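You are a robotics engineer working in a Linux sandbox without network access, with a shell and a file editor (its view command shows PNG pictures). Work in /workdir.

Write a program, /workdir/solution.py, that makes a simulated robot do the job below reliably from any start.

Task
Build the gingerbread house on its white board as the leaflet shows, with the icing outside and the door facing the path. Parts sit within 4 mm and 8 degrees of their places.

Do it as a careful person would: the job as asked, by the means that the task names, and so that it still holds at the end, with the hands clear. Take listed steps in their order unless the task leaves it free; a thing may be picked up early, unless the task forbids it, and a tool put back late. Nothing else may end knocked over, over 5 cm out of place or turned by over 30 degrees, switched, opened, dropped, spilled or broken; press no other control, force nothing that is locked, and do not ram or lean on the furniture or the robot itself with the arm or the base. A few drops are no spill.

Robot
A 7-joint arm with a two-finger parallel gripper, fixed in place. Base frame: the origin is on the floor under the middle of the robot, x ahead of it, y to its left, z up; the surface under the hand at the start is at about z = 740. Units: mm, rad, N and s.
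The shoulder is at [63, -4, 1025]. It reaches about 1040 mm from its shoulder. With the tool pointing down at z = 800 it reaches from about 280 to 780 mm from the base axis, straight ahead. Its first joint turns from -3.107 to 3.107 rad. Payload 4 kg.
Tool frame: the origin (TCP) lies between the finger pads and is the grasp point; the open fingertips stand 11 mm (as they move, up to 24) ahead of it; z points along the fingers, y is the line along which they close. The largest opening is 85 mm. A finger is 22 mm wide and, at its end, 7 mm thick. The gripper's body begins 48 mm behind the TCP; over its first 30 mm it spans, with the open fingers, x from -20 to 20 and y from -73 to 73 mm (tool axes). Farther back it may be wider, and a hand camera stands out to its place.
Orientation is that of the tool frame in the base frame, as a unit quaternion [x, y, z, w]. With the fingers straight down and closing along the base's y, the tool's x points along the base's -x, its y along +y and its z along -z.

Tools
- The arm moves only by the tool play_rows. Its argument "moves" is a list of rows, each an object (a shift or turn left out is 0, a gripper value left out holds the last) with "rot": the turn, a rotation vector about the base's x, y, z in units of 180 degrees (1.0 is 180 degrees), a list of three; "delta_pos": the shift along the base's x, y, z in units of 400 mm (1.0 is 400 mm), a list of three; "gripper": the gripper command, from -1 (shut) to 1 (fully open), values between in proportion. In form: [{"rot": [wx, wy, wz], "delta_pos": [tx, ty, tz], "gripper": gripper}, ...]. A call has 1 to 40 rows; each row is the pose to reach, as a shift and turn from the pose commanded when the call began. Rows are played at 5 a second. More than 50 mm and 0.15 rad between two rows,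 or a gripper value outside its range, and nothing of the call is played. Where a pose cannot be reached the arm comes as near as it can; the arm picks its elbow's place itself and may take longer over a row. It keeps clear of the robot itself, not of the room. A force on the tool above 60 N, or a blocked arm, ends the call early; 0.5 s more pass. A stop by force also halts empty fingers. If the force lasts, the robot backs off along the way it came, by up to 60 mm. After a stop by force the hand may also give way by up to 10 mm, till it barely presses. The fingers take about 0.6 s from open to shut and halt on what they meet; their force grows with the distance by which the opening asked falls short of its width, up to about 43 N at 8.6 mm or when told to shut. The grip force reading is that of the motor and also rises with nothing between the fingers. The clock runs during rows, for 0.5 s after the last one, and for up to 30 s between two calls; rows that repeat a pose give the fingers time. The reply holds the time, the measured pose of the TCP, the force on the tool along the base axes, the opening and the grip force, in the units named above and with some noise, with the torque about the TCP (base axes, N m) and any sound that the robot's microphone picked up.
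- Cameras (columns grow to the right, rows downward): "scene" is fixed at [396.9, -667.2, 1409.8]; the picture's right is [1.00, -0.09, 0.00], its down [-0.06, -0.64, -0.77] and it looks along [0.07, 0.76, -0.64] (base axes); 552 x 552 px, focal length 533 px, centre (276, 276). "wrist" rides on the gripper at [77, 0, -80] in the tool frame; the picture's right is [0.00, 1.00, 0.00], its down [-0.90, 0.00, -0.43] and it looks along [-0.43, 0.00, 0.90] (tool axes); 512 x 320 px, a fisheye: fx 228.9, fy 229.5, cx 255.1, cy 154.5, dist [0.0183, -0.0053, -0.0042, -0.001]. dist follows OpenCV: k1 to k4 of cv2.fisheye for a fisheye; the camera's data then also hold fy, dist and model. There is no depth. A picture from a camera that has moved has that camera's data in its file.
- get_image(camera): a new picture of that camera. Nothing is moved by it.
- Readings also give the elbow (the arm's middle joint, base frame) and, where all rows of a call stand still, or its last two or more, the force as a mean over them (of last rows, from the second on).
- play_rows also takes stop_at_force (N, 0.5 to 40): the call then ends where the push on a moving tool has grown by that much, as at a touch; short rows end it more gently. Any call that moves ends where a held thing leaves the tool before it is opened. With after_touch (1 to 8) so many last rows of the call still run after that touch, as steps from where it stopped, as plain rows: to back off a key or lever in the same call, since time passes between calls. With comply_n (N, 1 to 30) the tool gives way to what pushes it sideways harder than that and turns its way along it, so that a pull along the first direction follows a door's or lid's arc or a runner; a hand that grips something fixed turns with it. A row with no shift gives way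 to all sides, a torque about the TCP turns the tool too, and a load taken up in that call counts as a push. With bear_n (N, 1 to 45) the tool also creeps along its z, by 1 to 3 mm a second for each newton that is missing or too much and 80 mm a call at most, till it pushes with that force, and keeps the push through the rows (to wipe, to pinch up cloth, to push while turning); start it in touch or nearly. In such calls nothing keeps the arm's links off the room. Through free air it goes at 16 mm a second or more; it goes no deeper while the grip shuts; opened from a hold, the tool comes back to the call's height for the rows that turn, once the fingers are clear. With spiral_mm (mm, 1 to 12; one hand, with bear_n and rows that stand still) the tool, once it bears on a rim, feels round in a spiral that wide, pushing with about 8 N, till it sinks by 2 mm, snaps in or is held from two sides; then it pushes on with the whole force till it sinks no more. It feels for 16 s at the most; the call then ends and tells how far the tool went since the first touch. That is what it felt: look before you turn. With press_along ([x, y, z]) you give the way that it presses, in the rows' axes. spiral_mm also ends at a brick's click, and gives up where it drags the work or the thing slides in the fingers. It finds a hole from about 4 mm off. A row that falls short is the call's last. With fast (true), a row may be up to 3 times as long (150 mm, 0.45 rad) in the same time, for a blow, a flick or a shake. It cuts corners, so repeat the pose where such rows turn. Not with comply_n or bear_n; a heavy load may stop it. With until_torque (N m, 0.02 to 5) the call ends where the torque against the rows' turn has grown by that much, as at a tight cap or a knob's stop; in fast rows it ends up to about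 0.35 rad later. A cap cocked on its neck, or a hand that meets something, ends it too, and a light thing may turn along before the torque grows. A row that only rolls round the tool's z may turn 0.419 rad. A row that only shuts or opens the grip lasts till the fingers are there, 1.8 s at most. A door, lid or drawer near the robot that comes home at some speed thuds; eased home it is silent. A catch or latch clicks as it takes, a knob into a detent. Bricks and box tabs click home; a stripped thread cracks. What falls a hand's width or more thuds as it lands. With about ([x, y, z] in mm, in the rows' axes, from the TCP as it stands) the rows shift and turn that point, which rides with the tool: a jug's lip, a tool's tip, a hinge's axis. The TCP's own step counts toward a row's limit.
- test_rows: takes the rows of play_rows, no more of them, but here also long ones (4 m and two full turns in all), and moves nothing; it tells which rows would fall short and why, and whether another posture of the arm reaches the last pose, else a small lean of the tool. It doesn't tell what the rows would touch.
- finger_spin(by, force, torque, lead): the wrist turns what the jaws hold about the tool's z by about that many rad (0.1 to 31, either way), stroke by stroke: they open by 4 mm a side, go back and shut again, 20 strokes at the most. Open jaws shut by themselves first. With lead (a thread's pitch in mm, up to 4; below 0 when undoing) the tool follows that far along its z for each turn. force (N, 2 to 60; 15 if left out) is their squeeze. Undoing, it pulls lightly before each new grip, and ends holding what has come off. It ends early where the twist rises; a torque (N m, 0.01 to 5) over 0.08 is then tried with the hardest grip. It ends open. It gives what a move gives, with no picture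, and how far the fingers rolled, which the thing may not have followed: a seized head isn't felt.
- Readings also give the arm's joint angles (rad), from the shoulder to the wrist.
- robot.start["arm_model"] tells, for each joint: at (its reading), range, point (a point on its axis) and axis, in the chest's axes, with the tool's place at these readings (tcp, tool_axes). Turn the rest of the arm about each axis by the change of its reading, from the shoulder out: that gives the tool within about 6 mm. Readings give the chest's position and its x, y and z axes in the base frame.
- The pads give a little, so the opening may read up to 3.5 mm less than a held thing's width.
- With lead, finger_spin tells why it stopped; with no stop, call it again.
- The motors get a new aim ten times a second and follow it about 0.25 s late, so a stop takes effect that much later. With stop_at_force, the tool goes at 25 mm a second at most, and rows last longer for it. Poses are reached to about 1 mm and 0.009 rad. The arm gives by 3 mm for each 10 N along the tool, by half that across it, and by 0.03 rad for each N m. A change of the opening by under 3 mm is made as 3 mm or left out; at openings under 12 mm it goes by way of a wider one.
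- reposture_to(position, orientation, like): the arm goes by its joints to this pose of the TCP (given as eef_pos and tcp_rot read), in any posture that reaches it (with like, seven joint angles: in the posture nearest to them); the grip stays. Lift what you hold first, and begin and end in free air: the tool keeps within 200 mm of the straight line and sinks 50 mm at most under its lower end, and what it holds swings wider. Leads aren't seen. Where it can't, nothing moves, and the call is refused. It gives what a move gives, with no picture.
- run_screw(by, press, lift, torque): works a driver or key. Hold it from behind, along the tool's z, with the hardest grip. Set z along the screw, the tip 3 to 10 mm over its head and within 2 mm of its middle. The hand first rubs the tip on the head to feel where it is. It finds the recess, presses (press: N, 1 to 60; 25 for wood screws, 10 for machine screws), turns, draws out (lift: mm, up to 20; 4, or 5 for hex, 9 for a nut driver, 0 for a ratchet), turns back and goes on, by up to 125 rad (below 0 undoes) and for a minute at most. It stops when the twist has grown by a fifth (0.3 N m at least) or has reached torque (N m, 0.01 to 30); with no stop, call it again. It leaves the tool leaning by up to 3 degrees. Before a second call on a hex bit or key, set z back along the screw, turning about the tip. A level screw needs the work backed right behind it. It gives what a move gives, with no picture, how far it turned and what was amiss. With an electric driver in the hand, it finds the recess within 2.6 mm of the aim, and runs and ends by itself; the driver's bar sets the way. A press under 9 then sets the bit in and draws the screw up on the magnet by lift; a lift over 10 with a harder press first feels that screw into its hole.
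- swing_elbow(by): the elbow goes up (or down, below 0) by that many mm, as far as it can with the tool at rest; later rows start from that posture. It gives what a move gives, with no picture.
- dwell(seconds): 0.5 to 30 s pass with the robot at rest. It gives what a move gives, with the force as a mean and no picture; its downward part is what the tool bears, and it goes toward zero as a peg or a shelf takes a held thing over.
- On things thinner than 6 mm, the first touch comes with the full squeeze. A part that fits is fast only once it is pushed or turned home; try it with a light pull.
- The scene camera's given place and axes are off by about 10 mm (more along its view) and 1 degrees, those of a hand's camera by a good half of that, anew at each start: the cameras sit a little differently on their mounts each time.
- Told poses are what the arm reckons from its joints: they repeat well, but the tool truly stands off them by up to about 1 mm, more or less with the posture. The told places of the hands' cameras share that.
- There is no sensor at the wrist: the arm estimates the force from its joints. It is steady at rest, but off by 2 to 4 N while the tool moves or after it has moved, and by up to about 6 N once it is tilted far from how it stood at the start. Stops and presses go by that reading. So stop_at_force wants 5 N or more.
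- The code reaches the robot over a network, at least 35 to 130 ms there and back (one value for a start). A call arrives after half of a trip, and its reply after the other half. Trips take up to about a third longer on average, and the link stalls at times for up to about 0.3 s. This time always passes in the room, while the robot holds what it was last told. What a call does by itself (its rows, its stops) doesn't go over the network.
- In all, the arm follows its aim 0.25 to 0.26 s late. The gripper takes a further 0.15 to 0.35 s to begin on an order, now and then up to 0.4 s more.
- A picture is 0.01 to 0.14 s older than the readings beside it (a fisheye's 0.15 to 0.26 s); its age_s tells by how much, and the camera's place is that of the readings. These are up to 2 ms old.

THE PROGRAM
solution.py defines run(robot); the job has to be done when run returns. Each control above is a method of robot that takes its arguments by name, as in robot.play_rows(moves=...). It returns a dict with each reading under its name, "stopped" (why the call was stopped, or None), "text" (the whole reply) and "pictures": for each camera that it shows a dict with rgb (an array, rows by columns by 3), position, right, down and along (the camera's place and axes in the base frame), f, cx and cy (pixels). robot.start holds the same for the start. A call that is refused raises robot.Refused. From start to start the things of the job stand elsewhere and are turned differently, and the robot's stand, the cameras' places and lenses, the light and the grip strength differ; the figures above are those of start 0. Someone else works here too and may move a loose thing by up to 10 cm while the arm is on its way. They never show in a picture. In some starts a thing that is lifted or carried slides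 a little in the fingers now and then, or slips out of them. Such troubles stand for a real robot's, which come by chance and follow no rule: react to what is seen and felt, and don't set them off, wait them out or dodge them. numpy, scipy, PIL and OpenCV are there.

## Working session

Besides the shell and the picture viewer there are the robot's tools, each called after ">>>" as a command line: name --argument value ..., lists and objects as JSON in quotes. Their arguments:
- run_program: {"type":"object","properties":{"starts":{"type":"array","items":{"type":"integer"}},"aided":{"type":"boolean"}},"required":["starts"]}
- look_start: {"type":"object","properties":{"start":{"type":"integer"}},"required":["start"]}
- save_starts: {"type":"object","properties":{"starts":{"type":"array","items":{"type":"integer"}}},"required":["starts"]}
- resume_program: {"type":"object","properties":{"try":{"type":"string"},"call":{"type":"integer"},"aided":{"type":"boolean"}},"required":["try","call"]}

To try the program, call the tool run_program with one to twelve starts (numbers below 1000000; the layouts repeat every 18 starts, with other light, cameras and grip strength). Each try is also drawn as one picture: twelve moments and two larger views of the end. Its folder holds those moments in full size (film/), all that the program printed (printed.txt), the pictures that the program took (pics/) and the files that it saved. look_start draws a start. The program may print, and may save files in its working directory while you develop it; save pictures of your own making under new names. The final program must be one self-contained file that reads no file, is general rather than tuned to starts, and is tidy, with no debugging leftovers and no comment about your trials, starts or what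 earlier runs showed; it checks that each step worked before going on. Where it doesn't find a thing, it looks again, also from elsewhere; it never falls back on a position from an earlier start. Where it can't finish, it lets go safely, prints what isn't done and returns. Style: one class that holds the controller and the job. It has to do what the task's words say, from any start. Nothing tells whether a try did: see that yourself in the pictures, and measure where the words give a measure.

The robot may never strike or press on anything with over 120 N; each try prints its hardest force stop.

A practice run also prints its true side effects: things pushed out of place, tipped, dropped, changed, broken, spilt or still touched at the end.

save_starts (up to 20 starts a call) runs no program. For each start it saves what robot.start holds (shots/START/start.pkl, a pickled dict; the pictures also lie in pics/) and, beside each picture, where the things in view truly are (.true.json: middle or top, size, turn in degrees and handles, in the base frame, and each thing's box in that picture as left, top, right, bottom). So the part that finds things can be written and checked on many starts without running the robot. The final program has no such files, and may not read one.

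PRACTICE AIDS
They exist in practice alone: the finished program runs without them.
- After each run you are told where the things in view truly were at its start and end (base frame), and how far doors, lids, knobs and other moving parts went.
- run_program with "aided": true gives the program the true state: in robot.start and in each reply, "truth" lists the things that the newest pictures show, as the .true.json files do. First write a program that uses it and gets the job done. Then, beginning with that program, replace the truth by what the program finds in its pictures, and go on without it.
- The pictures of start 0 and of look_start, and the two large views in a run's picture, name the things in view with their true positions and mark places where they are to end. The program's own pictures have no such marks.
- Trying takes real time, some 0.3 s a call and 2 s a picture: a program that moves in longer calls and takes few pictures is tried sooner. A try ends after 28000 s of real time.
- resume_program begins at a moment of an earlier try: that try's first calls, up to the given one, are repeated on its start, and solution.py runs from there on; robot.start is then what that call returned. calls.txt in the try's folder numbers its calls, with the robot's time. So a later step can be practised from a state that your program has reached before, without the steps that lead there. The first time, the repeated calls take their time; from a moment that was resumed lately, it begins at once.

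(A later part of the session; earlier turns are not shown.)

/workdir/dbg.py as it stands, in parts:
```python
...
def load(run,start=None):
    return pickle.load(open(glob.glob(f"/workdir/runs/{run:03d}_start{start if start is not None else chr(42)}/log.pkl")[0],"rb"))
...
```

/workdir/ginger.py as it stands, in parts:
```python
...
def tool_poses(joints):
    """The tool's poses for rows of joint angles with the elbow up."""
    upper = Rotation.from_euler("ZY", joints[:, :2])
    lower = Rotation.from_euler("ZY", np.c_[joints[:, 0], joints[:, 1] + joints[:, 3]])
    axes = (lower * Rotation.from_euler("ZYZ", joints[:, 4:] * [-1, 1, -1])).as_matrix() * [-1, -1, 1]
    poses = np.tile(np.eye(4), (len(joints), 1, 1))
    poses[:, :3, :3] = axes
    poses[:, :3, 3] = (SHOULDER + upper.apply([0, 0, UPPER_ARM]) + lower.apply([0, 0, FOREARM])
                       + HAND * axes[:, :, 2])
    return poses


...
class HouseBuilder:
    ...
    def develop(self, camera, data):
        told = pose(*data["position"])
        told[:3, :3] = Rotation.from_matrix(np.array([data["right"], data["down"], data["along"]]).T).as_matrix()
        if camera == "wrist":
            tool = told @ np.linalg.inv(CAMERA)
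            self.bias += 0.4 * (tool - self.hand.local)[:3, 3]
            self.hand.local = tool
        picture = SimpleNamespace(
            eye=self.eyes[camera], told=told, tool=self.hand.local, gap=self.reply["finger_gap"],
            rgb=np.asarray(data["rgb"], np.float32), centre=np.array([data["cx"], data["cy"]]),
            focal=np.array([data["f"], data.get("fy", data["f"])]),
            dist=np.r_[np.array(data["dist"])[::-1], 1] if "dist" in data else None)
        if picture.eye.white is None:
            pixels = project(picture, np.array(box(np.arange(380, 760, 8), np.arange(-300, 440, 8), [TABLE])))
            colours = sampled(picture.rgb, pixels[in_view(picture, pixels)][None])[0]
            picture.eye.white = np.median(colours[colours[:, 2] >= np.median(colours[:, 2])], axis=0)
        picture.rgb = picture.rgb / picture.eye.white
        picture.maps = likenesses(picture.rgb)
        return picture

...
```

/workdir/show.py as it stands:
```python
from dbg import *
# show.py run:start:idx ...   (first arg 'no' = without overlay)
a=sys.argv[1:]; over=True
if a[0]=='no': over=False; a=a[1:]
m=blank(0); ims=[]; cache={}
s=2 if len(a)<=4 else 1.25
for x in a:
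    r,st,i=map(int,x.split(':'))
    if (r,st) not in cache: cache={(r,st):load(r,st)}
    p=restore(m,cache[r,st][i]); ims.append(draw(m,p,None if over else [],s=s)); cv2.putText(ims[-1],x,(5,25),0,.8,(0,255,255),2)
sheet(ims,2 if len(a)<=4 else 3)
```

>>> run_program --starts '[19,20,21,23,25,26,27,30,31,32,36,37]' --aided true

```text
start 19: the program ran to its end; ended at 594 s after 350 calls; force stops 0; side effects: none; picture: runs/022_start19/film.png
truly, at the start (base frame, mm): slotted house board middle [508.0, 170.0, 750.0], turned 103.0 degrees; gingerbread window gable middle [663.0, 454.0, 807.0], turned -84.0 degrees; gingerbread door gable middle [603.0, 448.0, 807.0], turned -84.0 degrees; gingerbread wall middle [544.0, 441.0, 783.0], turned -84.0 degrees; gingerbread roof middle [584.0, -200.0, 768.0], turned 86.0 degrees; gingerbread fir tree middle [420.0, 471.0, 784.0], turned -84.0 degrees; peppermint stick middle [669.0, -60.0, 781.0], turned -87.0 degrees; gingerbread wall middle [484.0, 435.0, 783.0], turned -84.0 degrees; gingerbread roof middle [439.0, -169.0, 768.0], turned -165.0 degrees; gingerbread fir tree middle [429.0, 387.0, 784.0], turned -84.0 degrees; peppermint stick middle [675.0, -180.0, 781.0], turned -87.0 degrees; gingerbread chimney middle [815.0, -86.0, 767.0], turned -42.0 degrees; roof rack middle [547.0, -127.0, 748.0], turned -87.0 degrees
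truly, at the end (base frame, mm): slotted house board middle [508.0, 170.0, 750.0], turned 103.0 degrees; gingerbread window gable middle [439.0, 153.0, 811.0], turned -77.0 degrees; gingerbread door gable middle [543.0, 178.0, 811.0], turned 103.0 degrees; gingerbread roof middle [500.0, 124.0, 851.0], turned 13.0 degrees; gingerbread fir tree middle [539.0, 280.0, 788.0], turned 103.0 degrees; peppermint stick middle [594.0, 153.0, 785.0], turned -77.0 degrees; gingerbread wall middle [479.0, 217.0, 787.0], turned -167.0 degrees; gingerbread roof middle [481.0, 207.0, 851.0], turned -167.0 degrees; gingerbread fir tree middle [584.0, 86.0, 788.0], turned 103.0 degrees; peppermint stick middle [578.0, 223.0, 785.0], turned -47.0 degrees; gingerbread chimney middle [490.0, 165.0, 882.0], turned -77.0 degrees; leaflet middle [891.0, 215.0, 873.0], turned -86.0 degrees; wall rack middle [544.0, 441.0, 748.0], turned -84.0 degrees; roof rack middle [547.0, -127.0, 748.0], turned -87.0 degrees
The house is built.

start 20: the program ran to its end; ended at 610 s after 371 calls; force stops 0; side effects: none; picture: runs/022_start20/film.png
truly, at the start (base frame, mm): slotted house board middle [604.0, 119.0, 750.0], turned -74.0 degrees; gingerbread window gable middle [613.0, 439.0, 807.0], turned -76.0 degrees; gingerbread door gable middle [555.0, 425.0, 807.0], turned -76.0 degrees; gingerbread wall middle [497.0, 410.0, 783.0], turned -76.0 degrees; gingerbread roof middle [552.0, -197.0, 768.0], turned 78.0 degrees; gingerbread fir tree middle [370.0, 422.0, 784.0], turned -76.0 degrees; peppermint stick middle [642.0, -143.0, 781.0], turned -88.0 degrees; gingerbread wall middle [439.0, 396.0, 783.0], turned -76.0 degrees; gingerbread roof middle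 [374.0, -163.0, 768.0], turned -103.0 degrees; gingerbread fir tree middle [391.0, 341.0, 784.0], turned -76.0 degrees; peppermint stick middle [646.0, -263.0, 781.0], turned -88.0 degrees; gingerbread chimney middle [706.0, -93.0, 767.0], turned -179.0 degrees; wall rack middle [497.0, 410.0, 748.0], turned -76.0 degrees
truly, at the end (base frame, mm): slotted house board middle [607.0, 119.0, 750.0], turned -74.0 degrees; gingerbread window gable middle [676.0, 140.0, 811.0], turned 106.0 degrees; gingerbread door gable middle [574.0, 110.0, 811.0], turned -74.0 degrees; gingerbread wall middle [640.0, 75.0, 787.0], turned 16.0 degrees; gingerbread roof middle [613.0, 165.0, 851.0], turned -164.0 degrees; gingerbread fir tree middle [583.0, 9.0, 788.0], turned -73.0 degrees; peppermint stick middle [541.0, 62.0, 785.0], turned -73.0 degrees; gingerbread wall middle [611.0, 173.0, 787.0], turned -164.0 degrees; gingerbread roof middle [637.0, 84.0, 851.0], turned 16.0 degrees; gingerbread fir tree middle [527.0, 199.0, 788.0], turned -74.0 degrees; peppermint stick middle [521.0, 131.0, 785.0], turned -44.0 degrees; gingerbread chimney middle [626.0, 125.0, 882.0], turned -74.0 degrees; wall rack middle [497.0, 410.0, 748.0], turned -76.0 degrees; leaflet middle [859.0, 131.0, 873.0], turned -90.0 degrees
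The house is built.

start 21: the program ran to its end; ended at 608 s after 351 calls; force stops 0; side effects: none; picture: runs/022_start21/film.png
truly, at the start (base frame, mm): slotted house board middle [647.0, 104.0, 750.0], turned 93.0 degrees; gingerbread window gable middle [719.0, 418.0, 807.0], turned -83.0 degrees; gingerbread door gable middle [659.0, 411.0, 807.0], turned -83.0 degrees; gingerbread wall middle [600.0, 403.0, 783.0], turned -83.0 degrees; gingerbread roof middle [627.0, -164.0, 768.0], turned -95.0 degrees; gingerbread fir tree middle [475.0, 430.0, 784.0], turned -83.0 degrees; peppermint stick middle [717.0, -111.0, 781.0], turned -95.0 degrees; gingerbread wall middle [540.0, 395.0, 783.0], turned -83.0 degrees; gingerbread roof middle [476.0, -152.0, 768.0], turned 150.0 degrees; gingerbread fir tree middle [486.0, 346.0, 784.0], turned -83.0 degrees; peppermint stick middle [707.0, -231.0, 781.0], turned -95.0 degrees; gingerbread chimney middle [784.0, -106.0, 767.0], turned -81.0 degrees; roof rack middle [587.0, -161.0, 748.0], turned -95.0 degrees
truly, at the end (base frame, mm): slotted house board middle [647.0, 104.0, 750.0], turned 93.0 degrees; gingerbread window gable middle [576.0, 101.0, 811.0], turned -87.0 degrees; gingerbread door gable middle [682.0, 106.0, 811.0], turned 93.0 degrees; gingerbread wall middle [631.0, 51.0, 787.0], turned 3.0 degrees; gingerbread roof middle [631.0, 61.0, 851.0], turned 3.0 degrees; gingerbread fir tree middle [698.0, 205.0, 788.0], turned 92.0 degrees; peppermint stick middle [729.0, 71.0, 785.0], turned -87.0 degrees; gingerbread roof middle [627.0, 145.0, 851.0], turned -177.0 degrees; gingerbread fir tree middle [706.0, 7.0, 788.0], turned 92.0 degrees; peppermint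 stick middle [726.0, 143.0, 785.0], turned -57.0 degrees; gingerbread chimney middle [629.0, 103.0, 882.0], turned -87.0 degrees; leaflet middle [959.0, 0.0, 873.0], turned -77.0 degrees; roof rack middle [587.0, -161.0, 748.0], turned -95.0 degrees; wall rack middle [600.0, 403.0, 748.0], turned -83.0 degrees
The house is built.

start 23: the program ran to its end; ended at 375 s after 215 calls; force stops 0; side effects: none; picture: runs/022_start23/film.png
truly, at the start (base frame, mm): slotted house board middle [640.0, 149.0, 750.0], turned 33.0 degrees; gingerbread window gable middle [729.0, 480.0, 807.0], turned -76.0 degrees; gingerbread door gable middle [671.0, 466.0, 807.0], turned -76.0 degrees; gingerbread wall middle [612.0, 451.0, 783.0], turned -76.0 degrees; gingerbread roof middle [645.0, -132.0, 768.0], turned -88.0 degrees; gingerbread fir tree middle [486.0, 463.0, 784.0], turned -76.0 degrees; peppermint stick middle [728.0, -69.0, 781.0], turned -88.0 degrees; gingerbread wall middle [554.0, 437.0, 783.0], turned -76.0 degrees; gingerbread roof middle [494.0, -180.0, 768.0], turned -63.0 degrees; gingerbread fir tree middle [506.0, 381.0, 784.0], turned -76.0 degrees; peppermint stick middle [732.0, -189.0, 781.0], turned -88.0 degrees; gingerbread chimney middle [805.0, -61.0, 767.0], turned 159.0 degrees; roof rack middle [605.0, -133.0, 748.0], turned -88.0 degrees
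truly, at the end (base frame, mm): slotted house board middle [640.0, 149.0, 750.0], turned 33.0 degrees; gingerbread window gable middle [601.0, 209.0, 811.0], turned -147.0 degrees; gingerbread door gable middle [660.0, 120.0, 811.0], turned 33.0 degrees; gingerbread wall middle [587.0, 136.0, 787.0], turned -57.0 degrees; gingerbread roof middle [595.0, 141.0, 851.0], turned -57.0 degrees; gingerbread fir tree middle [461.0, 484.0, 784.0], turned -94.0 degrees; peppermint stick middle [728.0, -69.0, 781.0], turned -88.0 degrees; gingerbread wall middle [673.0, 193.0, 787.0], turned 123.0 degrees; gingerbread roof middle [735.0, 240.0, 773.0], turned 127.0 degrees; gingerbread fir tree middle [454.0, 401.0, 784.0], turned -94.0 degrees; peppermint stick middle [732.0, -189.0, 781.0], turned -88.0 degrees; gingerbread chimney middle [805.0, -61.0, 767.0], turned 159.0 degrees; wall rack middle [577.0, 433.0, 748.0], turned -94.0 degrees
Stopped: the roof is nowhere to be seen. Not done: tree, tree, roof, chimney, stick, stick.

start 25: the program ran to its end; ended at 660 s after 462 calls; force stops 0; side effects: none; picture: runs/022_start25/film.png
truly, at the start (base frame, mm): slotted house board middle [537.0, 122.0, 750.0], turned -7.0 degrees; gingerbread window gable middle [662.0, 362.0, 807.0], turned -89.0 degrees; gingerbread door gable middle [602.0, 360.0, 807.0], turned -89.0 degrees; gingerbread wall middle [542.0, 359.0, 783.0], turned -89.0 degrees; gingerbread roof middle [585.0, -116.0, 768.0], turned -93.0 degrees; gingerbread fir tree middle [421.0, 398.0, 784.0], turned -89.0 degrees; peppermint stick middle [673.0, -62.0, 781.0], turned -93.0 degrees; gingerbread wall middle [482.0, 358.0, 783.0], turned -89.0 degrees; gingerbread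 roof middle [460.0, -109.0, 768.0], turned -93.0 degrees; gingerbread fir tree middle [423.0, 314.0, 784.0], turned -89.0 degrees; peppermint stick middle [666.0, -182.0, 781.0], turned -93.0 degrees; gingerbread chimney middle [725.0, -120.0, 767.0], turned 119.0 degrees; roof rack middle [545.0, -114.0, 748.0], turned -93.0 degrees
truly, at the end (base frame, mm): slotted house board middle [537.0, 122.0, 750.0], turned -7.0 degrees; gingerbread window gable middle [546.0, 194.0, 811.0], turned 172.0 degrees; gingerbread door gable middle [532.0, 88.0, 811.0], turned -7.0 degrees; gingerbread roof middle [581.0, 136.0, 851.0], turned 82.0 degrees; gingerbread fir tree middle [627.0, 55.0, 788.0], turned -7.0 degrees; peppermint stick middle [562.0, 38.0, 785.0], turned -91.0 degrees; gingerbread wall middle [489.0, 147.0, 787.0], turned -97.0 degrees; gingerbread roof middle [497.0, 147.0, 851.0], turned -98.0 degrees; gingerbread fir tree middle [432.0, 81.0, 788.0], turned -7.0 degrees; peppermint stick middle [491.0, 48.0, 785.0], turned -68.0 degrees; gingerbread chimney middle [539.0, 142.0, 882.0], turned 172.0 degrees; roof rack middle [545.0, -114.0, 748.0], turned -93.0 degrees
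The house is built.

start 26: the program ran to its end; ended at 452 s after 251 calls; force stops 0; side effects: none; picture: runs/022_start26/film.png
truly, at the start (base frame, mm): slotted house board middle [617.0, 65.0, 750.0], turned 82.0 degrees; gingerbread window gable middle [727.0, 317.0, 807.0], turned -101.0 degrees; gingerbread door gable middle [668.0, 328.0, 807.0], turned -101.0 degrees; gingerbread wall middle [609.0, 340.0, 783.0], turned -101.0 degrees; gingerbread roof middle [679.0, -262.0, 768.0], turned -82.0 degrees; gingerbread fir tree middle [499.0, 404.0, 784.0], turned -101.0 degrees; peppermint stick middle [755.0, -191.0, 781.0], turned -82.0 degrees; gingerbread wall middle [550.0, 351.0, 783.0], turned -101.0 degrees; gingerbread roof middle [535.0, -261.0, 768.0], turned -28.0 degrees; gingerbread fir tree middle [484.0, 321.0, 784.0], turned -101.0 degrees; peppermint stick middle [771.0, -310.0, 781.0], turned -82.0 degrees; gingerbread chimney middle [775.0, -76.0, 767.0], turned 118.0 degrees; roof rack middle [639.0, -268.0, 748.0], turned -82.0 degrees; wall rack middle [609.0, 340.0, 748.0], turned -101.0 degrees
truly, at the end (base frame, mm): slotted house board middle [617.0, 65.0, 750.0], turned 82.0 degrees; gingerbread window gable middle [546.0, 75.0, 811.0], turned -98.0 degrees; gingerbread door gable middle [652.0, 59.0, 811.0], turned 82.0 degrees; gingerbread wall middle [592.0, 16.0, 787.0], turned -9.0 degrees; gingerbread roof middle [605.0, 109.0, 851.0], turned 172.0 degrees; gingerbread fir tree middle [499.0, 404.0, 784.0], turned -101.0 degrees; peppermint stick middle [755.0, -191.0, 781.0], turned -82.0 degrees; gingerbread roof middle [593.0, 25.0, 851.0], turned -8.0 degrees; gingerbread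 fir tree middle [484.0, 321.0, 784.0], turned -101.0 degrees; peppermint stick middle [771.0, -310.0, 781.0], turned -82.0 degrees; gingerbread chimney middle [812.0, -62.0, 749.0], turned 113.0 degrees; roof rack middle [639.0, -268.0, 748.0], turned -82.0 degrees
Stopped: the chimney doesn't get to its place. Not done: tree, tree, chimney, stick, stick.

start 27: the program ran to its end; ended at 699 s after 441 calls; force stops 0; side effects: none; picture: runs/022_start27/film.png
truly, at the start (base frame, mm): slotted house board middle [659.0, 48.0, 750.0], turned -13.0 degrees; gingerbread window gable middle [731.0, 280.0, 807.0], turned -90.0 degrees; gingerbread door gable middle [671.0, 280.0, 807.0], turned -90.0 degrees; gingerbread wall middle [611.0, 280.0, 783.0], turned -90.0 degrees; gingerbread roof middle [653.0, -213.0, 768.0], turned -93.0 degrees; gingerbread fir tree middle [491.0, 323.0, 784.0], turned -90.0 degrees; peppermint stick middle [741.0, -157.0, 781.0], turned -93.0 degrees; gingerbread wall middle [551.0, 281.0, 783.0], turned -90.0 degrees; gingerbread roof middle [510.0, -240.0, 768.0], turned 86.0 degrees; gingerbread fir tree middle [491.0, 239.0, 784.0], turned -90.0 degrees; peppermint stick middle [735.0, -277.0, 781.0], turned -93.0 degrees; gingerbread chimney middle [885.0, -223.0, 767.0], turned -138.0 degrees; roof rack middle [614.0, -211.0, 748.0], turned -93.0 degrees; wall rack middle [611.0, 280.0, 748.0], turned -90.0 degrees; leaflet middle [956.0, 96.0, 873.0], turned -89.0 degrees
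truly, at the end (base frame, mm): slotted house board middle [659.0, 48.0, 750.0], turned -13.0 degrees; gingerbread window gable middle [676.0, 118.0, 811.0], turned 167.0 degrees; gingerbread door gable middle [652.0, 14.0, 811.0], turned -13.0 degrees; gingerbread roof middle [623.0, 76.0, 851.0], turned -103.0 degrees; gingerbread wall middle [613.0, 78.0, 787.0], turned -103.0 degrees; gingerbread roof middle [705.0, 58.0, 851.0], turned 77.0 degrees; gingerbread fir tree middle [551.0, 17.0, 788.0], turned -13.0 degrees; peppermint stick middle [607.0, -22.0, 785.0], turned -13.0 degrees; gingerbread chimney middle [454.0, 293.0, 762.0], turned -93.0 degrees; wall rack middle [611.0, 280.0, 748.0], turned -90.0 degrees; leaflet middle [956.0, 96.0, 873.0], turned -89.0 degrees
The house is built.

start 30: the program ran to its end; ended at 690 s after 428 calls; force stops 0; side effects: none; picture: runs/022_start30/film.png
truly, at the start (base frame, mm): slotted house board middle [682.0, 125.0, 750.0], turned 166.0 degrees; gingerbread window gable middle [703.0, 445.0, 807.0], turned -84.0 degrees; gingerbread door gable middle [644.0, 438.0, 807.0], turned -84.0 degrees; gingerbread wall middle [584.0, 432.0, 783.0], turned -84.0 degrees; gingerbread roof middle [663.0, -124.0, 768.0], turned -87.0 degrees; gingerbread fir tree middle [460.0, 460.0, 784.0], turned -84.0 degrees; peppermint stick middle [745.0, -60.0, 781.0], turned -87.0 degrees; gingerbread wall middle [524.0, 425.0, 783.0], turned -84.0 degrees; gingerbread roof middle [538.0, -131.0, 768.0], turned -87.0 degrees; gingerbread fir tree middle [469.0, 377.0, 784.0], turned -84.0 degrees; peppermint stick middle [751.0, -180.0, 781.0], turned -87.0 degrees; gingerbread chimney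 middle [832.0, -93.0, 767.0], turned 15.0 degrees; wall rack middle [584.0, 432.0, 748.0], turned -84.0 degrees
truly, at the end (base frame, mm): slotted house board middle [682.0, 125.0, 750.0], turned 166.0 degrees; gingerbread window gable middle [666.0, 55.0, 811.0], turned -14.0 degrees; gingerbread door gable middle [690.0, 159.0, 811.0], turned 166.0 degrees; gingerbread roof middle [637.0, 117.0, 851.0], turned -103.0 degrees; gingerbread fir tree middle [791.0, 154.0, 788.0], turned 166.0 degrees; peppermint stick middle [736.0, 194.0, 785.0], turned -73.0 degrees; gingerbread wall middle [627.0, 119.0, 787.0], turned -104.0 degrees; gingerbread roof middle [719.0, 97.0, 851.0], turned 77.0 degrees; gingerbread fir tree middle [599.0, 201.0, 788.0], turned 167.0 degrees; peppermint stick middle [666.0, 211.0, 785.0], turned -133.0 degrees; gingerbread chimney middle [678.0, 106.0, 882.0], turned -13.0 degrees; wall rack middle [551.0, 415.0, 748.0], turned -101.0 degrees; leaflet middle [949.0, 190.0, 873.0], turned -91.0 degrees
The house is built.

start 31: the program ran to its end; ended at 690 s after 445 calls; force stops 0; side effects: none; picture: runs/022_start31/film.png
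truly, at the start (base frame, mm): slotted house board middle [586.0, 123.0, 750.0], turned -9.0 degrees; gingerbread window gable middle [594.0, 368.0, 807.0], turned -88.0 degrees; gingerbread door gable middle [534.0, 366.0, 807.0], turned -88.0 degrees; gingerbread wall middle [474.0, 364.0, 783.0], turned -88.0 degrees; gingerbread roof middle [561.0, -144.0, 768.0], turned -98.0 degrees; gingerbread fir tree middle [353.0, 402.0, 784.0], turned -88.0 degrees; peppermint stick middle [653.0, -95.0, 781.0], turned -98.0 degrees; gingerbread wall middle [414.0, 362.0, 783.0], turned -88.0 degrees; gingerbread roof middle [420.0, -112.0, 768.0], turned 6.0 degrees; gingerbread fir tree middle [356.0, 318.0, 784.0], turned -88.0 degrees; peppermint stick middle [637.0, -214.0, 781.0], turned -98.0 degrees; gingerbread chimney middle [766.0, -171.0, 767.0], turned 125.0 degrees; wall rack middle [474.0, 364.0, 748.0], turned -88.0 degrees
truly, at the end (base frame, mm): slotted house board middle [586.0, 123.0, 750.0], turned -9.0 degrees; gingerbread window gable middle [597.0, 194.0, 811.0], turned 171.0 degrees; gingerbread door gable middle [580.0, 88.0, 811.0], turned -9.0 degrees; gingerbread roof middle [547.0, 148.0, 851.0], turned -99.0 degrees; gingerbread fir tree middle [674.0, 53.0, 788.0], turned -9.0 degrees; peppermint stick middle [609.0, 38.0, 785.0], turned -99.0 degrees; gingerbread wall middle [538.0, 149.0, 787.0], turned -100.0 degrees; gingerbread roof middle [631.0, 135.0, 851.0], turned 81.0 degrees; gingerbread fir tree middle [480.0, 84.0, 788.0], turned -9.0 degrees; peppermint stick middle [538.0, 50.0, 785.0], turned -69.0 degrees; gingerbread chimney middle [589.0, 141.0, 882.0], turned 171.0 degrees; roof rack middle [521.0, -139.0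, 748.0], turned -98.0 degrees; leaflet middle [854.0, 109.0, 873.0], turned -92.0 degrees
The house is built.

start 32: the program ran to its end; ended at 558 s after 344 calls; force stops 0; side effects: none; picture: runs/022_start32/film.png
truly, at the start (base frame, mm): slotted house board middle [532.0, -1.0, 750.0], turned 87.0 degrees; gingerbread window gable middle [658.0, 320.0, 807.0], turned -78.0 degrees; gingerbread door gable middle [599.0, 307.0, 807.0], turned -78.0 degrees; gingerbread wall middle [540.0, 294.0, 783.0], turned -78.0 degrees; gingerbread roof middle [581.0, -307.0, 768.0], turned -78.0 degrees; gingerbread fir tree middle [414.0, 309.0, 784.0], turned -78.0 degrees; peppermint stick middle [651.0, -231.0, 781.0], turned -78.0 degrees; gingerbread wall middle [482.0, 281.0, 783.0], turned -78.0 degrees; gingerbread roof middle [443.0, -339.0, 768.0], turned -166.0 degrees; gingerbread fir tree middle [432.0, 227.0, 784.0], turned -78.0 degrees; peppermint stick middle [677.0, -348.0, 781.0], turned -78.0 degrees; gingerbread chimney middle [693.0, -148.0, 767.0], turned -53.0 degrees; wall rack middle [540.0, 294.0, 748.0], turned -78.0 degrees
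truly, at the end (base frame, mm): slotted house board middle [532.0, -1.0, 750.0], turned 87.0 degrees; gingerbread window gable middle [461.0, 2.0, 811.0], turned -93.0 degrees; gingerbread door gable middle [568.0, -4.0, 811.0], turned 87.0 degrees; gingerbread wall middle [512.0, -52.0, 787.0], turned -3.0 degrees; gingerbread roof middle [512.0, -43.0, 851.0], turned -3.0 degrees; gingerbread fir tree middle [592.0, 94.0, 788.0], turned 87.0 degrees; peppermint stick middle [610.0, -41.0, 785.0], turned -63.0 degrees; gingerbread roof middle [517.0, 41.0, 851.0], turned 177.0 degrees; gingerbread fir tree middle [582.0, -103.0, 788.0], turned 87.0 degrees; peppermint stick middle [614.0, 31.0, 785.0], turned 87.0 degrees; gingerbread chimney middle [515.0, -2.0, 882.0], turned -93.0 degrees; leaflet middle [867.0, -15.0, 873.0], turned -98.0 degrees; roof rack middle [542.0, -316.0, 748.0], turned -78.0 degrees; wall rack middle [540.0, 294.0, 748.0], turned -78.0 degrees
The house is built.

start 36: the program ran to its end; ended at 553 s after 339 calls; force stops 0; side effects: none; picture: runs/022_start36/film.png
truly, at the start (base frame, mm): slotted house board middle [532.0, 155.0, 750.0], turned 55.0 degrees; gingerbread window gable middle [602.0, 445.0, 807.0], turned -86.0 degrees; gingerbread door gable middle [542.0, 442.0, 807.0], turned -86.0 degrees; gingerbread wall middle [482.0, 438.0, 783.0], turned -86.0 degrees; gingerbread roof middle [564.0, -139.0, 768.0], turned -77.0 degrees; gingerbread fir tree middle [360.0, 472.0, 784.0], turned -86.0 degrees; peppermint stick middle [634.0, -62.0, 781.0], turned -77.0 degrees; gingerbread wall middle [422.0, 434.0, 783.0], turned -86.0 degrees; gingerbread roof middle [426.0, -261.0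, 768.0], turned -138.0 degrees; gingerbread fir tree middle [365.0, 388.0, 784.0], turned -86.0 degrees; peppermint stick middle [661.0, -179.0, 781.0], turned -77.0 degrees; gingerbread chimney middle [749.0, -99.0, 767.0], turned -90.0 degrees; wall rack middle [482.0, 438.0, 748.0], turned -86.0 degrees; leaflet middle [843.0, 197.0, 873.0], turned -80.0 degrees
truly, at the end (base frame, mm): slotted house board middle [532.0, 155.0, 750.0], turned 55.0 degrees; gingerbread window gable middle [474.0, 196.0, 811.0], turned -125.0 degrees; gingerbread door gable middle [561.0, 135.0, 811.0], turned 55.0 degrees; gingerbread roof middle [541.0, 200.0, 851.0], turned 145.0 degrees; gingerbread fir tree middle [520.0, 42.0, 788.0], turned 55.0 degrees; peppermint stick middle [577.0, 79.0, 785.0], turned -65.0 degrees; gingerbread wall middle [488.0, 123.0, 787.0], turned -35.0 degrees; gingerbread roof middle [493.0, 131.0, 851.0], turned -35.0 degrees; gingerbread fir tree middle [634.0, 205.0, 788.0], turned 55.0 degrees; peppermint stick middle [619.0, 139.0, 785.0], turned -35.0 degrees; gingerbread chimney middle [517.0, 166.0, 882.0], turned -125.0 degrees; leaflet middle [843.0, 197.0, 873.0], turned -80.0 degrees; roof rack middle [525.0, -148.0, 748.0], turned -77.0 degrees; wall rack middle [482.0, 438.0, 748.0], turned -86.0 degrees
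The house is built.

start 37: the program ran to its end; ended at 579 s after 349 calls; force stops 0; side effects: none; picture: runs/022_start37/film.png
truly, at the start (base frame, mm): slotted house board middle [508.0, 170.0, 750.0], turned 103.0 degrees; gingerbread window gable middle [663.0, 454.0, 807.0], turned -84.0 degrees; gingerbread door gable middle [603.0, 448.0, 807.0], turned -84.0 degrees; gingerbread wall middle [544.0, 441.0, 783.0], turned -84.0 degrees; gingerbread roof middle [584.0, -200.0, 768.0], turned 86.0 degrees; gingerbread fir tree middle [420.0, 471.0, 784.0], turned -84.0 degrees; peppermint stick middle [669.0, -60.0, 781.0], turned -87.0 degrees; gingerbread wall middle [484.0, 435.0, 783.0], turned -84.0 degrees; gingerbread roof middle [439.0, -169.0, 768.0], turned -165.0 degrees; gingerbread fir tree middle [429.0, 387.0, 784.0], turned -84.0 degrees; peppermint stick middle [675.0, -180.0, 781.0], turned -87.0 degrees; gingerbread chimney middle [815.0, -86.0, 767.0], turned -42.0 degrees; roof rack middle [547.0, -127.0, 748.0], turned -87.0 degrees
truly, at the end (base frame, mm): slotted house board middle [508.0, 170.0, 750.0], turned 103.0 degrees; gingerbread window gable middle [439.0, 153.0, 811.0], turned -77.0 degrees; gingerbread door gable middle [542.0, 178.0, 811.0], turned 103.0 degrees; gingerbread roof middle [500.0, 124.0, 851.0], turned 13.0 degrees; gingerbread fir tree middle [584.0, 85.0, 788.0], turned 103.0 degrees; peppermint stick middle [594.0, 153.0, 785.0], turned -76.0 degrees; gingerbread wall middle [478.0, 216.0, 787.0], turned -167.0 degrees; gingerbread roof middle [480.0, 207.0, 851.0], turned -167.0 degrees; gingerbread fir tree middle [539.0, 279.0, 788.0], turned 103.0 degrees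; peppermint stick middle [577.0, 224.0, 785.0], turned -47.0 degrees; gingerbread chimney middle [489.0, 166.0, 882.0], turned -77.0 degrees; leaflet middle [891.0, 215.0, 873.0], turned -86.0 degrees; wall rack middle [544.0, 441.0, 748.0], turned -84.0 degrees; roof rack middle [547.0, -127.0, 748.0], turned -87.0 degrees
The house is built.
```

```bash
cd /workdir && python ev.py 22 23 26 27 | grep -v "^ *side" | cut -c1-190
```

```text
===== runs/022_start23/dev.txt
#5 c12 t=37 survey          shift rack [612.64 450.52 755.72 0. -0.06 -76.02] [578. 430.52 755.72 0.02 -0.06 -96.02] wall 10.58
#10 c26 t=64 release        side 0.48 
                            carry window gable 27.73 
#24 c55 t=100 release       carry wall 3.04 
#38 c85 t=144 release       carry wall 27.71 
#52 c115 t=188 release      carry door gable 17.20 
#65 c144 t=242 release      carry roof 12.38 
#79 c174 t=282 release      carry roof 46.57 
#87 c195 t=334 approach     TEXT 197 stopped in row 7: the held thing left the tool; the commanded pose is now the measured one
                            short stopped in row 7: the held thing left the tool; the commanded pose is now the measured one [ 0.8 -1.1 1.4] [ 0.03 0.17 -0.36 0.14 0.39 0.43]
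#89 c198 t=337 approach     dropped roof
#90 c201 t=343 recover      track board 0.41 0.44 [-3.07 -1.93 -4.45 0.01 0.03 0.78]
#91 c203 t=346 find         search board 0.62 0.63 [640.64 148.14 759.66 0.05 0.1 32.86]
                            present roof 0.20 0.34 [ 0.15 0.78 -0.24 -1.6 -0.14 -0.1 ]
#93 c206 t=355 find         search roof 0.43 0.39 [ 439.26 -420.92 760.96 -8.96 -0.51 126.62]
                            track roof 0.15 0.33 [-0.68 5.28 -5.16 -3.04 8.24 -1.7 ]
#94 c208 t=360 find         search roof 0.75 0.43 [864.86 78.49 751.52 -1.5 0.79 40.1 ]
                            track roof 0.23 0.31 [-5.3 15.9 -3.9 -0.3 8.88 -6.14]
#95 c210 t=364 find         search roof 0.33 0.40 [ 518.31 -501.88 762.4 -0.58 -0.67 0.84]
                            track roof 0.15 0.19 [-6.78 8.02 -3.89 1.61 2.64 -9.5 ]
#96 c212 t=370 find         search roof 0.65 0.44 [693.26 212.14 760.86 -3.18 -2.35 34.77]
                            track roof 0.41 0.22 [-6.05 11.84 -5.68 4.58 2. -4.02]
#97 c213 t=370 views        search roof 0.61 0.44 [739.88 143.23 760.18 -1.18 1.7 23.96]
                           Stopped: the roof is nowhere to be seen.
                           Not done: tree, tree, roof, chimney, stick, stick.
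===== runs/022_start26/dev.txt
#5 c14 t=42 survey          carry window gable 18.49 
#9 c24 t=60 take            side 0.28 
#17 c40 t=80 release        carry wall 1.67 
#31 c70 t=129 release       carry wall 28.94 
#45 c99 t=172 release       carry door gable 10.45 
#58 c127 t=220 release      carry roof 0.96 
#72 c157 t=258 release      carry roof 4.27 
#86 c187 t=304 release      carry chimney 10.51 
#92 c200 t=321 take         TEXT 202 stopped in row 5: the held thing left the tool; the commanded pose is now the measured one
                            short stopped in row 5: the held thing left the tool; the commanded pose is now the measured one [ 0.7 -1.1 1.2] [-200.04 83.21 -79.45 -6.51 0.46 36.
#94 c203 t=323 approach     dropped chimney
#95 c206 t=328 recover      present chimney 0.33 0.34 [-0.48 0.32 -0.11 2.11 -0.7 -1.06]
#97 c209 t=335 find         search chimney 0.60 0.82 [810.92 -64.74 740. 0.01 -0. -69.35]
                            carry chimney 25.38 
#99 c214 t=355 approach     track chimney 0.30 0.75 [-3.02 -1.31 -0. 0.02 -0.01 -3.46]
#100 c216 t=358 find        search chimney 0.39 0.87 [ 805.67 -57.67 740.04 -0.02 0. -158.23]
                            track chimney 0.28 0.79 [ 6.27 -4.35 0. -0. 0. 0.91]
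#101 c218 t=363 find        search chimney 0.81 0.72 [781.55 -57.98 739.83 0. 0. 150.01]
                            carry chimney 8.22 
#102 c221 t=376 approach    track chimney 0.30 0.83 [ 0.98 -5.45 0. 0. 0. -2.24]
#103 c223 t=378 find        search chimney 0.49 0.76 [654.19 -36.06 739.9 0. 0. -24.27]
                            track chimney 0.35 0.85 [ 3.96 1.37 0. -0. 0. -0.58]
#104 c225 t=382 find        search chimney 0.50 0.72 [564.99 -64.55 739.89 0.01 -0. 9.2 ]
                            track chimney 0.60 0.63 [-17.92 -0.5 0. 0. 0. -6.92]
                            carry chimney 12.50 
#105 c227 t=386 approach    track chimney 0.20 0.60 [ 5.46 -1.01 0. 0. -0. -0.42]
#106 c229 t=394 find        search chimney 0.23 0.65 [ 833.14 -249.31 739.95 0. -0. -131.11]
                            track chimney 0.46 0.68 [-10.02 -6.4 0. -0. -0.01 -3.28]
#107 c231 t=398 find        search chimney 0.56 0.81 [815.18 -57.73 740.19 -0. -0. -76. ]
                            track chimney 0.46 0.76 [-1.25 -7.26 0. 0.01 0. 5.03]
#108 c233 t=401 find        search chimney 0.80 0.75 [ 797.22 -71.82 740.04 0. -0.01 -136.58]
                            carry chimney 14.87 
#109 c236 t=416 approach    track chimney 0.16 0.49 [-4.46 1.64 0. -0. -0.01 2.9 ]
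#110 c238 t=422 find        search chimney 0.59 0.79 [820.72 -48.57 739.92 0.01 0. -62.01]
                            track chimney 0.24 0.75 [-1.61 -9.48 -0. -0. 0.01 -3.31]
#111 c240 t=426 find        search chimney 0.90 0.71 [781.27 -59.75 739.7 -0. 0. 147.23]
                            carry chimney 8.14 
#112 c243 t=440 approach    track chimney 0.34 0.85 [ 3.03 -2.72 0. 0. 0. -1.06]
#113 c245 t=442 find        search chimney 0.17 0.89 [773.63 -69.46 740.01 -0. 0. 166.01]
                            track chimney 0.26 0.85 [ 1.13 7.94 0. -0. 0.01 0.47]
#114 c247 t=446 find        search chimney 0.46 0.63 [ 487.27 -188.5 740.08 -0.01 -0. 156.44]
                            track chimney 0.54 0.51 [-14.65 -3.32 0. -0. 0. -5.87]
#115 c249 t=450 find        search chimney 0.36 0.68 [ 499.66 -358.67 740. -0. -0. 155.55]
                            track chimney 0.54 0.55 [-12.3 1.56 -0. -0. 0.01 1.1 ]
                           Stopped: the chimney doesn't get to its place.
                           Not done: tree, tree, chimney, stick, stick.
===== runs/022_start27/dev.txt
#5 c14 t=41 survey          carry window gable 24.29 
#9 c25 t=69 take            side 0.32 
#17 c41 t=91 release        carry wall 0.25 
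#29 c64 t=123 put           short touch [-0.9 1. -0.6] [-0.2 -0.3 5.2 0.13 -0.1 0. ]
#31 c68 t=128 sink          sunk wall [-0.07 0.61 3.75 0.17 0.08 -0.04] [-0.9 1. -0.6]
#33 c72 t=134 sink          sunk wall [0.35 0.73 3.76 0.17 0.23 0.11] [-3.5 1.9 10.6]
#35 c76 t=140 sink          sunk wall [0.45 0.77 3.66 0.13 0.01 0.02] [-5.6 1. 22.1]
                            short None [-0.1 -0.5 -2.1] [ 1.31 2.46 -14.02 -0.54 0.31 -0.48]
#37 c80 t=145 release       carry wall 29.90 
#43 c93 t=161 take          side 0.45 
#45 c97 t=177 approach      side 0.30 
#51 c110 t=193 release      carry door gable 5.34 
#65 c139 t=234 release      present door gable 0.60 0.66 [-0.01 0.35 -0.04 0.52 0. -0.12]
                            carry roof 12.40 
#71 c153 t=253 take         TEXT 155 heard: thud
                            TEXT 155 stopped in row 6: the held thing left the tool; the commanded pose is now the measured one
                            short stopped in row 6: the held thing left the tool; the commanded pose is now the measured one [-1. 0.2 -0.5] [ -96.87 -263.98 -92.65 2.89 37.07 7.
#73 c156 t=255 approach     dropped roof
#74 c159 t=261 recover      present roof 0.06 0.42 [ 0.93 -0.11 0.01 0.36 -0.06 -0.13]
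#76 c162 t=267 find         search roof 0.92 0.92 [ 658.69 -214.65 756.71 1.29 -0.09 -92.66]
                            carry roof 12.29 
#88 c188 t=302 release      carry roof 50.07 
#102 c220 t=352 release     carry chimney 57.10 
#104 c224 t=362 approach    track chimney 0.36 0.98 [ 0.11 -0.13 0. 0. 0. 0.93]
#105 c226 t=364 approach    track chimney 0.30 0.99 [-0.25 -0.17 0. 0. -0. 0.5 ]
#106 c229 t=368 reach       track chimney 0.35 0.97 [ 0.17 0.18 -0. -0. -0. 0.05]
#116 c247 t=395 sink        sunk chimney [-0.58 0.1 4.48 0.17 -0.2 -0.22] [-2.5 0.7 7.5]
#118 c251 t=402 sink        sunk chimney [-0.42 0.43 4.02 0.09 -0.53 0.01] [-5.6 0.9 17.8]
#120 c255 t=409 sink        sunk chimney [ 1.37 0.56 3.46 0.15 -0.59 -0.21] [-7.3 0.4 24.2]
                            short None [ 0.7 -0.3 -1.9] [ 14.25 -1.34 -12.95 0.62 1.25 -0.6 ]
#122 c259 t=415 release     carry tree 2.73 
#125 c266 t=434 approach    short touch [ 0. 0.8 -2.4] [ 0.71 0.32 39.83 0.24 0.31 -0.23]
#126 c271 t=441 find        search rack 0.81 0.68 [610.17 280.01 755.25 -0.02 0.03 -90.16]
                            carry tree 2.72 
#128 c275 t=447 approach    short touch [1.9 1.8 1.2] [ 1.54 0.6 38.8 0.01 0.01 0.36]
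#129 c280 t=454 find        search rack 0.87 0.65 [610.37 279.8 755.77 0.01 0.02 -90.26]
                            carry tree 2.73 
#131 c284 t=460 approach    short touch [-0.3 2.4 0.8] [ 1.35 0.6 38.53 -0.03 0.35 -0.21]
#132 c289 t=467 find        search rack 0.76 0.66 [610.47 279.73 755.55 0.01 0.03 -90.27]
                            carry tree 2.73 
#134 c293 t=473 approach    short touch [-0.1 1.9 1.6] [ 1.31 0.75 38.02 -0.14 0.5 -0.06]
#135 c298 t=480 find        search rack 0.80 0.66 [610.5 280.27 755.64 -0.04 0.02 -90.04]
                            carry tree 2.73 
#137 c302 t=486 approach    short touch [-0.5 1.6 1.2] [ 1.59 0.85 37.65 -0.27 0.88 0.19]
#138 c307 t=493 find        search rack 0.83 0.66 [610.07 279.91 755.48 -0.03 0.03 -90.06]
                            carry tree 2.72 
#140 c311 t=499 approach    short touch [-0.1 0.6 0. ] [ 1.56 0.41 41.01 -0.19 0.48 0.37]
                            TEXT 315 stopped in row 5: the held thing left the tool; the commanded pose is now the measured one
                            short stopped in row 5: the held thing left the tool; the commanded pose is now the measured one [-1.7 -0.7 -1.7] [116.71 -64.86 -60.25 2.63 -13.6 12
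#141 c316 t=504 find        search rack 0.82 0.61 [610.07 279.94 755.08 -0.08 -0. -90.13]
                            carry tree 2.72 
#151 c335 t=532 put         short touch [-0.6 0.7 -0.3] [-0.25 0.15 7.32 0.1 -0.09 0.12]
#153 c339 t=536 sink        sunk tree [ 0.2 0.11 6.81 -0.28 -0.01 -0.01] [-0.6 0.7 -0.3]
#155 c345 t=546 release     carry tree 9.06 
#169 c374 t=590 release     carry stick 7.16 
#183 c404 t=638 release     carry stick 9.27 
#197 c431 t=682 sink        sunk stick [ 0.84 -0.18 2.58 0.03 -0.06 -0.18] [-0.8 0.6 6. ]
#201 c440 t=698 inspect    The house is built.
```

```bash
cd /workdir && grep -n -A22 "^#116 " runs/022_start27/dev.txt | cut -c1-200 | grep -v "side\|choose"; sed -n '244,262p' runs/022_start27/calls.txt | cut -c1-260; python - <<'E'
from dbg import *
L=load(22,27)
for i in (114,116,118,120,122,124):
    r=L[i]['reply']; print(i,r['eef_pos'],r['force'],r['finger_gap'],np.round(r['joint angles'],2),r['text'][:300].replace('\n',' | '))
E
```

```text
343:#116 c247 t=395 sink wrist real=491 q=[-0.5  0.9 -0.6  1.3 -0.2  1.   1.6]
344-     TRUTH chimney [664.0, 66.0, 883.0] -13.0 1 mine-true [-1.1 -0.2  4.2]
345-   track board 0.79 0.76 [ 0.27  0.44 -0.41  0.03  0.1  -0.02]
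348-   sunk chimney [-0.58  0.1   4.48  0.17 -0.2  -0.22] [-2.5  0.7  7.5]
349-#118 c251 t=402 sink wrist real=506 q=[-0.5  0.9 -0.6  1.3 -0.2  1.   1.6]
350-     TRUTH chimney [665.0, 67.0, 882.0] -12.0 1 mine-true [-0.7 -0.5  4.6]
351-   track board 0.80 0.79 [ 0.62  0.4  -0.29 -0.1   0.28 -0.01]
354-   sunk chimney [-0.42  0.43  4.02  0.09 -0.53  0.01] [-5.6  0.9 17.8]
355-#120 c255 t=409 sink wrist real=520 q=[-0.5  0.9 -0.6  1.3 -0.2  1.   1.6]
356-     TRUTH chimney [667.0, 67.0, 881.0] -12.0 2 mine-true [-0.3 -0.5  4.3]
357-   track board 0.85 0.80 [ 0.31  0.15 -0.71 -0.11  0.18  0.09]
360-   sunk chimney [ 1.37  0.56  3.46  0.15 -0.59 -0.21] [-7.3  0.4 24.2]
361-   short None [ 0.7 -0.3 -1.9] [ 14.25  -1.34 -12.95   0.62   1.25  -0.6 ]
362-#122 c259 t=415 release wrist real=529 q=[-0.5  0.9 -0.6  1.2 -0.2  1.1  1.6]
364-   track board 0.73 0.84 [-0.75 -0.08  2.13 -0.09 -0.26 -0.01]
244 389.4 s get_image
245 390.8 s play_rows
246 395.4 s play_rows
247 395.4 s get_image
248 396.0 s get_image
249 400.4 s play_rows
250 402.0 s play_rows
251 402.1 s get_image
252 402.6 s get_image
253 407.0 s play_rows
254 408.6 s play_rows
255 408.6 s get_image
256 409.1 s get_image
257 413.0 s play_rows
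258 414.6 s play_rows
259 414.7 s get_image
260 415.4 s get_image
261 418.5 s play_rows
262 427.3 s play_rows
114 [661.5, 57.5, 938.9] [-1.4, 0.3, 0.3] 34.3 [-0.55  0.87 -0.63  1.26 -0.25  1.06  1.6 ] clock: 388.7 | eef_pos: [661.5, 57.5, 938.9] | tcp_rot: [0.734, 0.589, 0.263, -0.211] | force: [-1.4, 0.3, 0.3] | ft_torque: [-0.09, -0.12, 0.03] | finger_gap: 34.3 | gripper_force: 40.0 | joint angles: [-0.545, 0.873, -0.627, 1.257, -0.251, 1.059, 1.595] | elbow: [331.2, -170.9, 1298.1] | joints allow a turn about t
116 [661.6, 57.2, 914.5] [-2.5, 0.7, 7.5] 34.3 [-0.55  0.91 -0.62  1.28 -0.25  1.01  1.62] clock: 395.4 | eef_pos: [661.6, 57.2, 914.5] | tcp_rot: [0.736, 0.587, 0.263, -0.212] | force: [-2.5, 0.7, 7.5] | ft_torque: [0.17, 0.1, 0.1] | finger_gap: 34.3 | gripper_force: 39.7 | joint angles: [-0.546, 0.906, -0.625, 1.283, -0.248, 1.011, 1.616] | elbow: [336.9, -176.0, 1287.0] | joints allow a turn about the t
118 [662.9, 57.9, 913.7] [-5.6, 0.9, 17.8] 34.3 [-0.54  0.91 -0.62  1.27 -0.24  1.02  1.62] clock: 402.0 | eef_pos: [662.9, 57.9, 913.7] | tcp_rot: [0.735, 0.589, 0.263, -0.211] | force: [-5.6, 0.9, 17.8] | ft_torque: [0.33, 0.09, 0.11] | finger_gap: 34.3 | gripper_force: 39.4 | joint angles: [-0.539, 0.911, -0.621, 1.274, -0.243, 1.016, 1.616] | elbow: [340.0, -175.2, 1285.9] | joints allow a turn about th
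120 [665.7, 58.0, 912.7] [-7.3, 0.4, 24.2] 34.3 [-0.53  0.92 -0.62  1.26 -0.24  1.02  1.61] clock: 408.6 | eef_pos: [665.7, 58.0, 912.7] | tcp_rot: [0.735, 0.588, 0.261, -0.212] | force: [-7.3, 0.4, 24.2] | ft_torque: [0.72, 0.04, 0.14] | finger_gap: 34.3 | gripper_force: 38.2 | joint angles: [-0.534, 0.916, -0.62, 1.262, -0.241, 1.019, 1.609] | elbow: [342.0, -174.1, 1284.0] | joints allow a turn about the
122 [665.7, 55.4, 930.4] [0.7, -0.3, -1.9] 47.3 [-0.53  0.88 -0.61  1.24 -0.24  1.05  1.57] clock: 414.6 | eef_pos: [665.7, 55.4, 930.4] | tcp_rot: [0.742, 0.585, 0.254, -0.206] | force: [0.7, -0.3, -1.9] | ft_torque: [0.16, 0.03, 0.0] | finger_gap: 47.3 | gripper_force: 0.1 | joint angles: [-0.527, 0.883, -0.611, 1.244, -0.236, 1.052, 1.571] | elbow: [335.8, -168.1, 1295.2] | joints allow a turn about the 
124 [490.8, 239.1, 977.9] [-0.2, 2.1, 0.2] 34.8 [ 0.71  0.49  0.32  1.45 -0.16  1.22 -1.95] clock: 431.7 | eef_pos: [490.8, 239.1, 977.9] | tcp_rot: [-0.703, 0.711, -0.002, 0.003] | force: [-0.2, 2.1, 0.2] | mean force: [-0.15, 2.06, 0.06] | ft_torque: [-0.38, -0.18, -0.08] | finger_gap: 34.8 | gripper_force: 39.3 | joint angles: [0.712, 0.49, 0.325, 1.452, -0.159, 1.218, -1.95] | elbow: [215.1, 126.1, 1394
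```

```bash
cd /workdir && python show.py no 22:23:87 22:23:90 22:23:92 22:23:96 22:26:94 22:26:97 22:26:96 22:27:141 22:27:201; python - <<'E'
from dbg import *
for s,n,i in ((23,'roof',91),(26,'chimney',97),(27,'chimney',201)):
    L=load(22,s)
    print([t for t in L[i]['truth'] if n in t['name'] and 'rack' not in t['name']])
E
python slides.py 22 | cut -c1-150
```

```text
[{'name': 'gingerbread roof', 'centre': [595.0, 141.0, 851.0], 'size': [140.0, 88.0, 24.0], 'yaw': -57.0, 'tilt': 40, 'foot_top_z': [814.0, 889.0]}, {'name': 'gingerbread roof', 'centre': [735.0, 240.0, 773.0], 'size': [140.0, 88.0, 24.0], 'yaw': 127.0, 'tilt': 126, 'foot_top_z': [730.0, 816.0]}]
[{'name': 'gingerbread chimney', 'centre': [812.0, -62.0, 749.0], 'size': [36.0, 19.0, 55.0], 'yaw': 113.0, 'tilt': 89, 'foot_top_z': [739.0, 759.0]}]
[{'name': 'gingerbread chimney', 'centre': [454.0, 293.0, 762.0], 'size': [36.0, 19.0, 55.0], 'yaw': -93.0, 'tilt': 119, 'foot_top_z': [740.0, 784.0]}]
```

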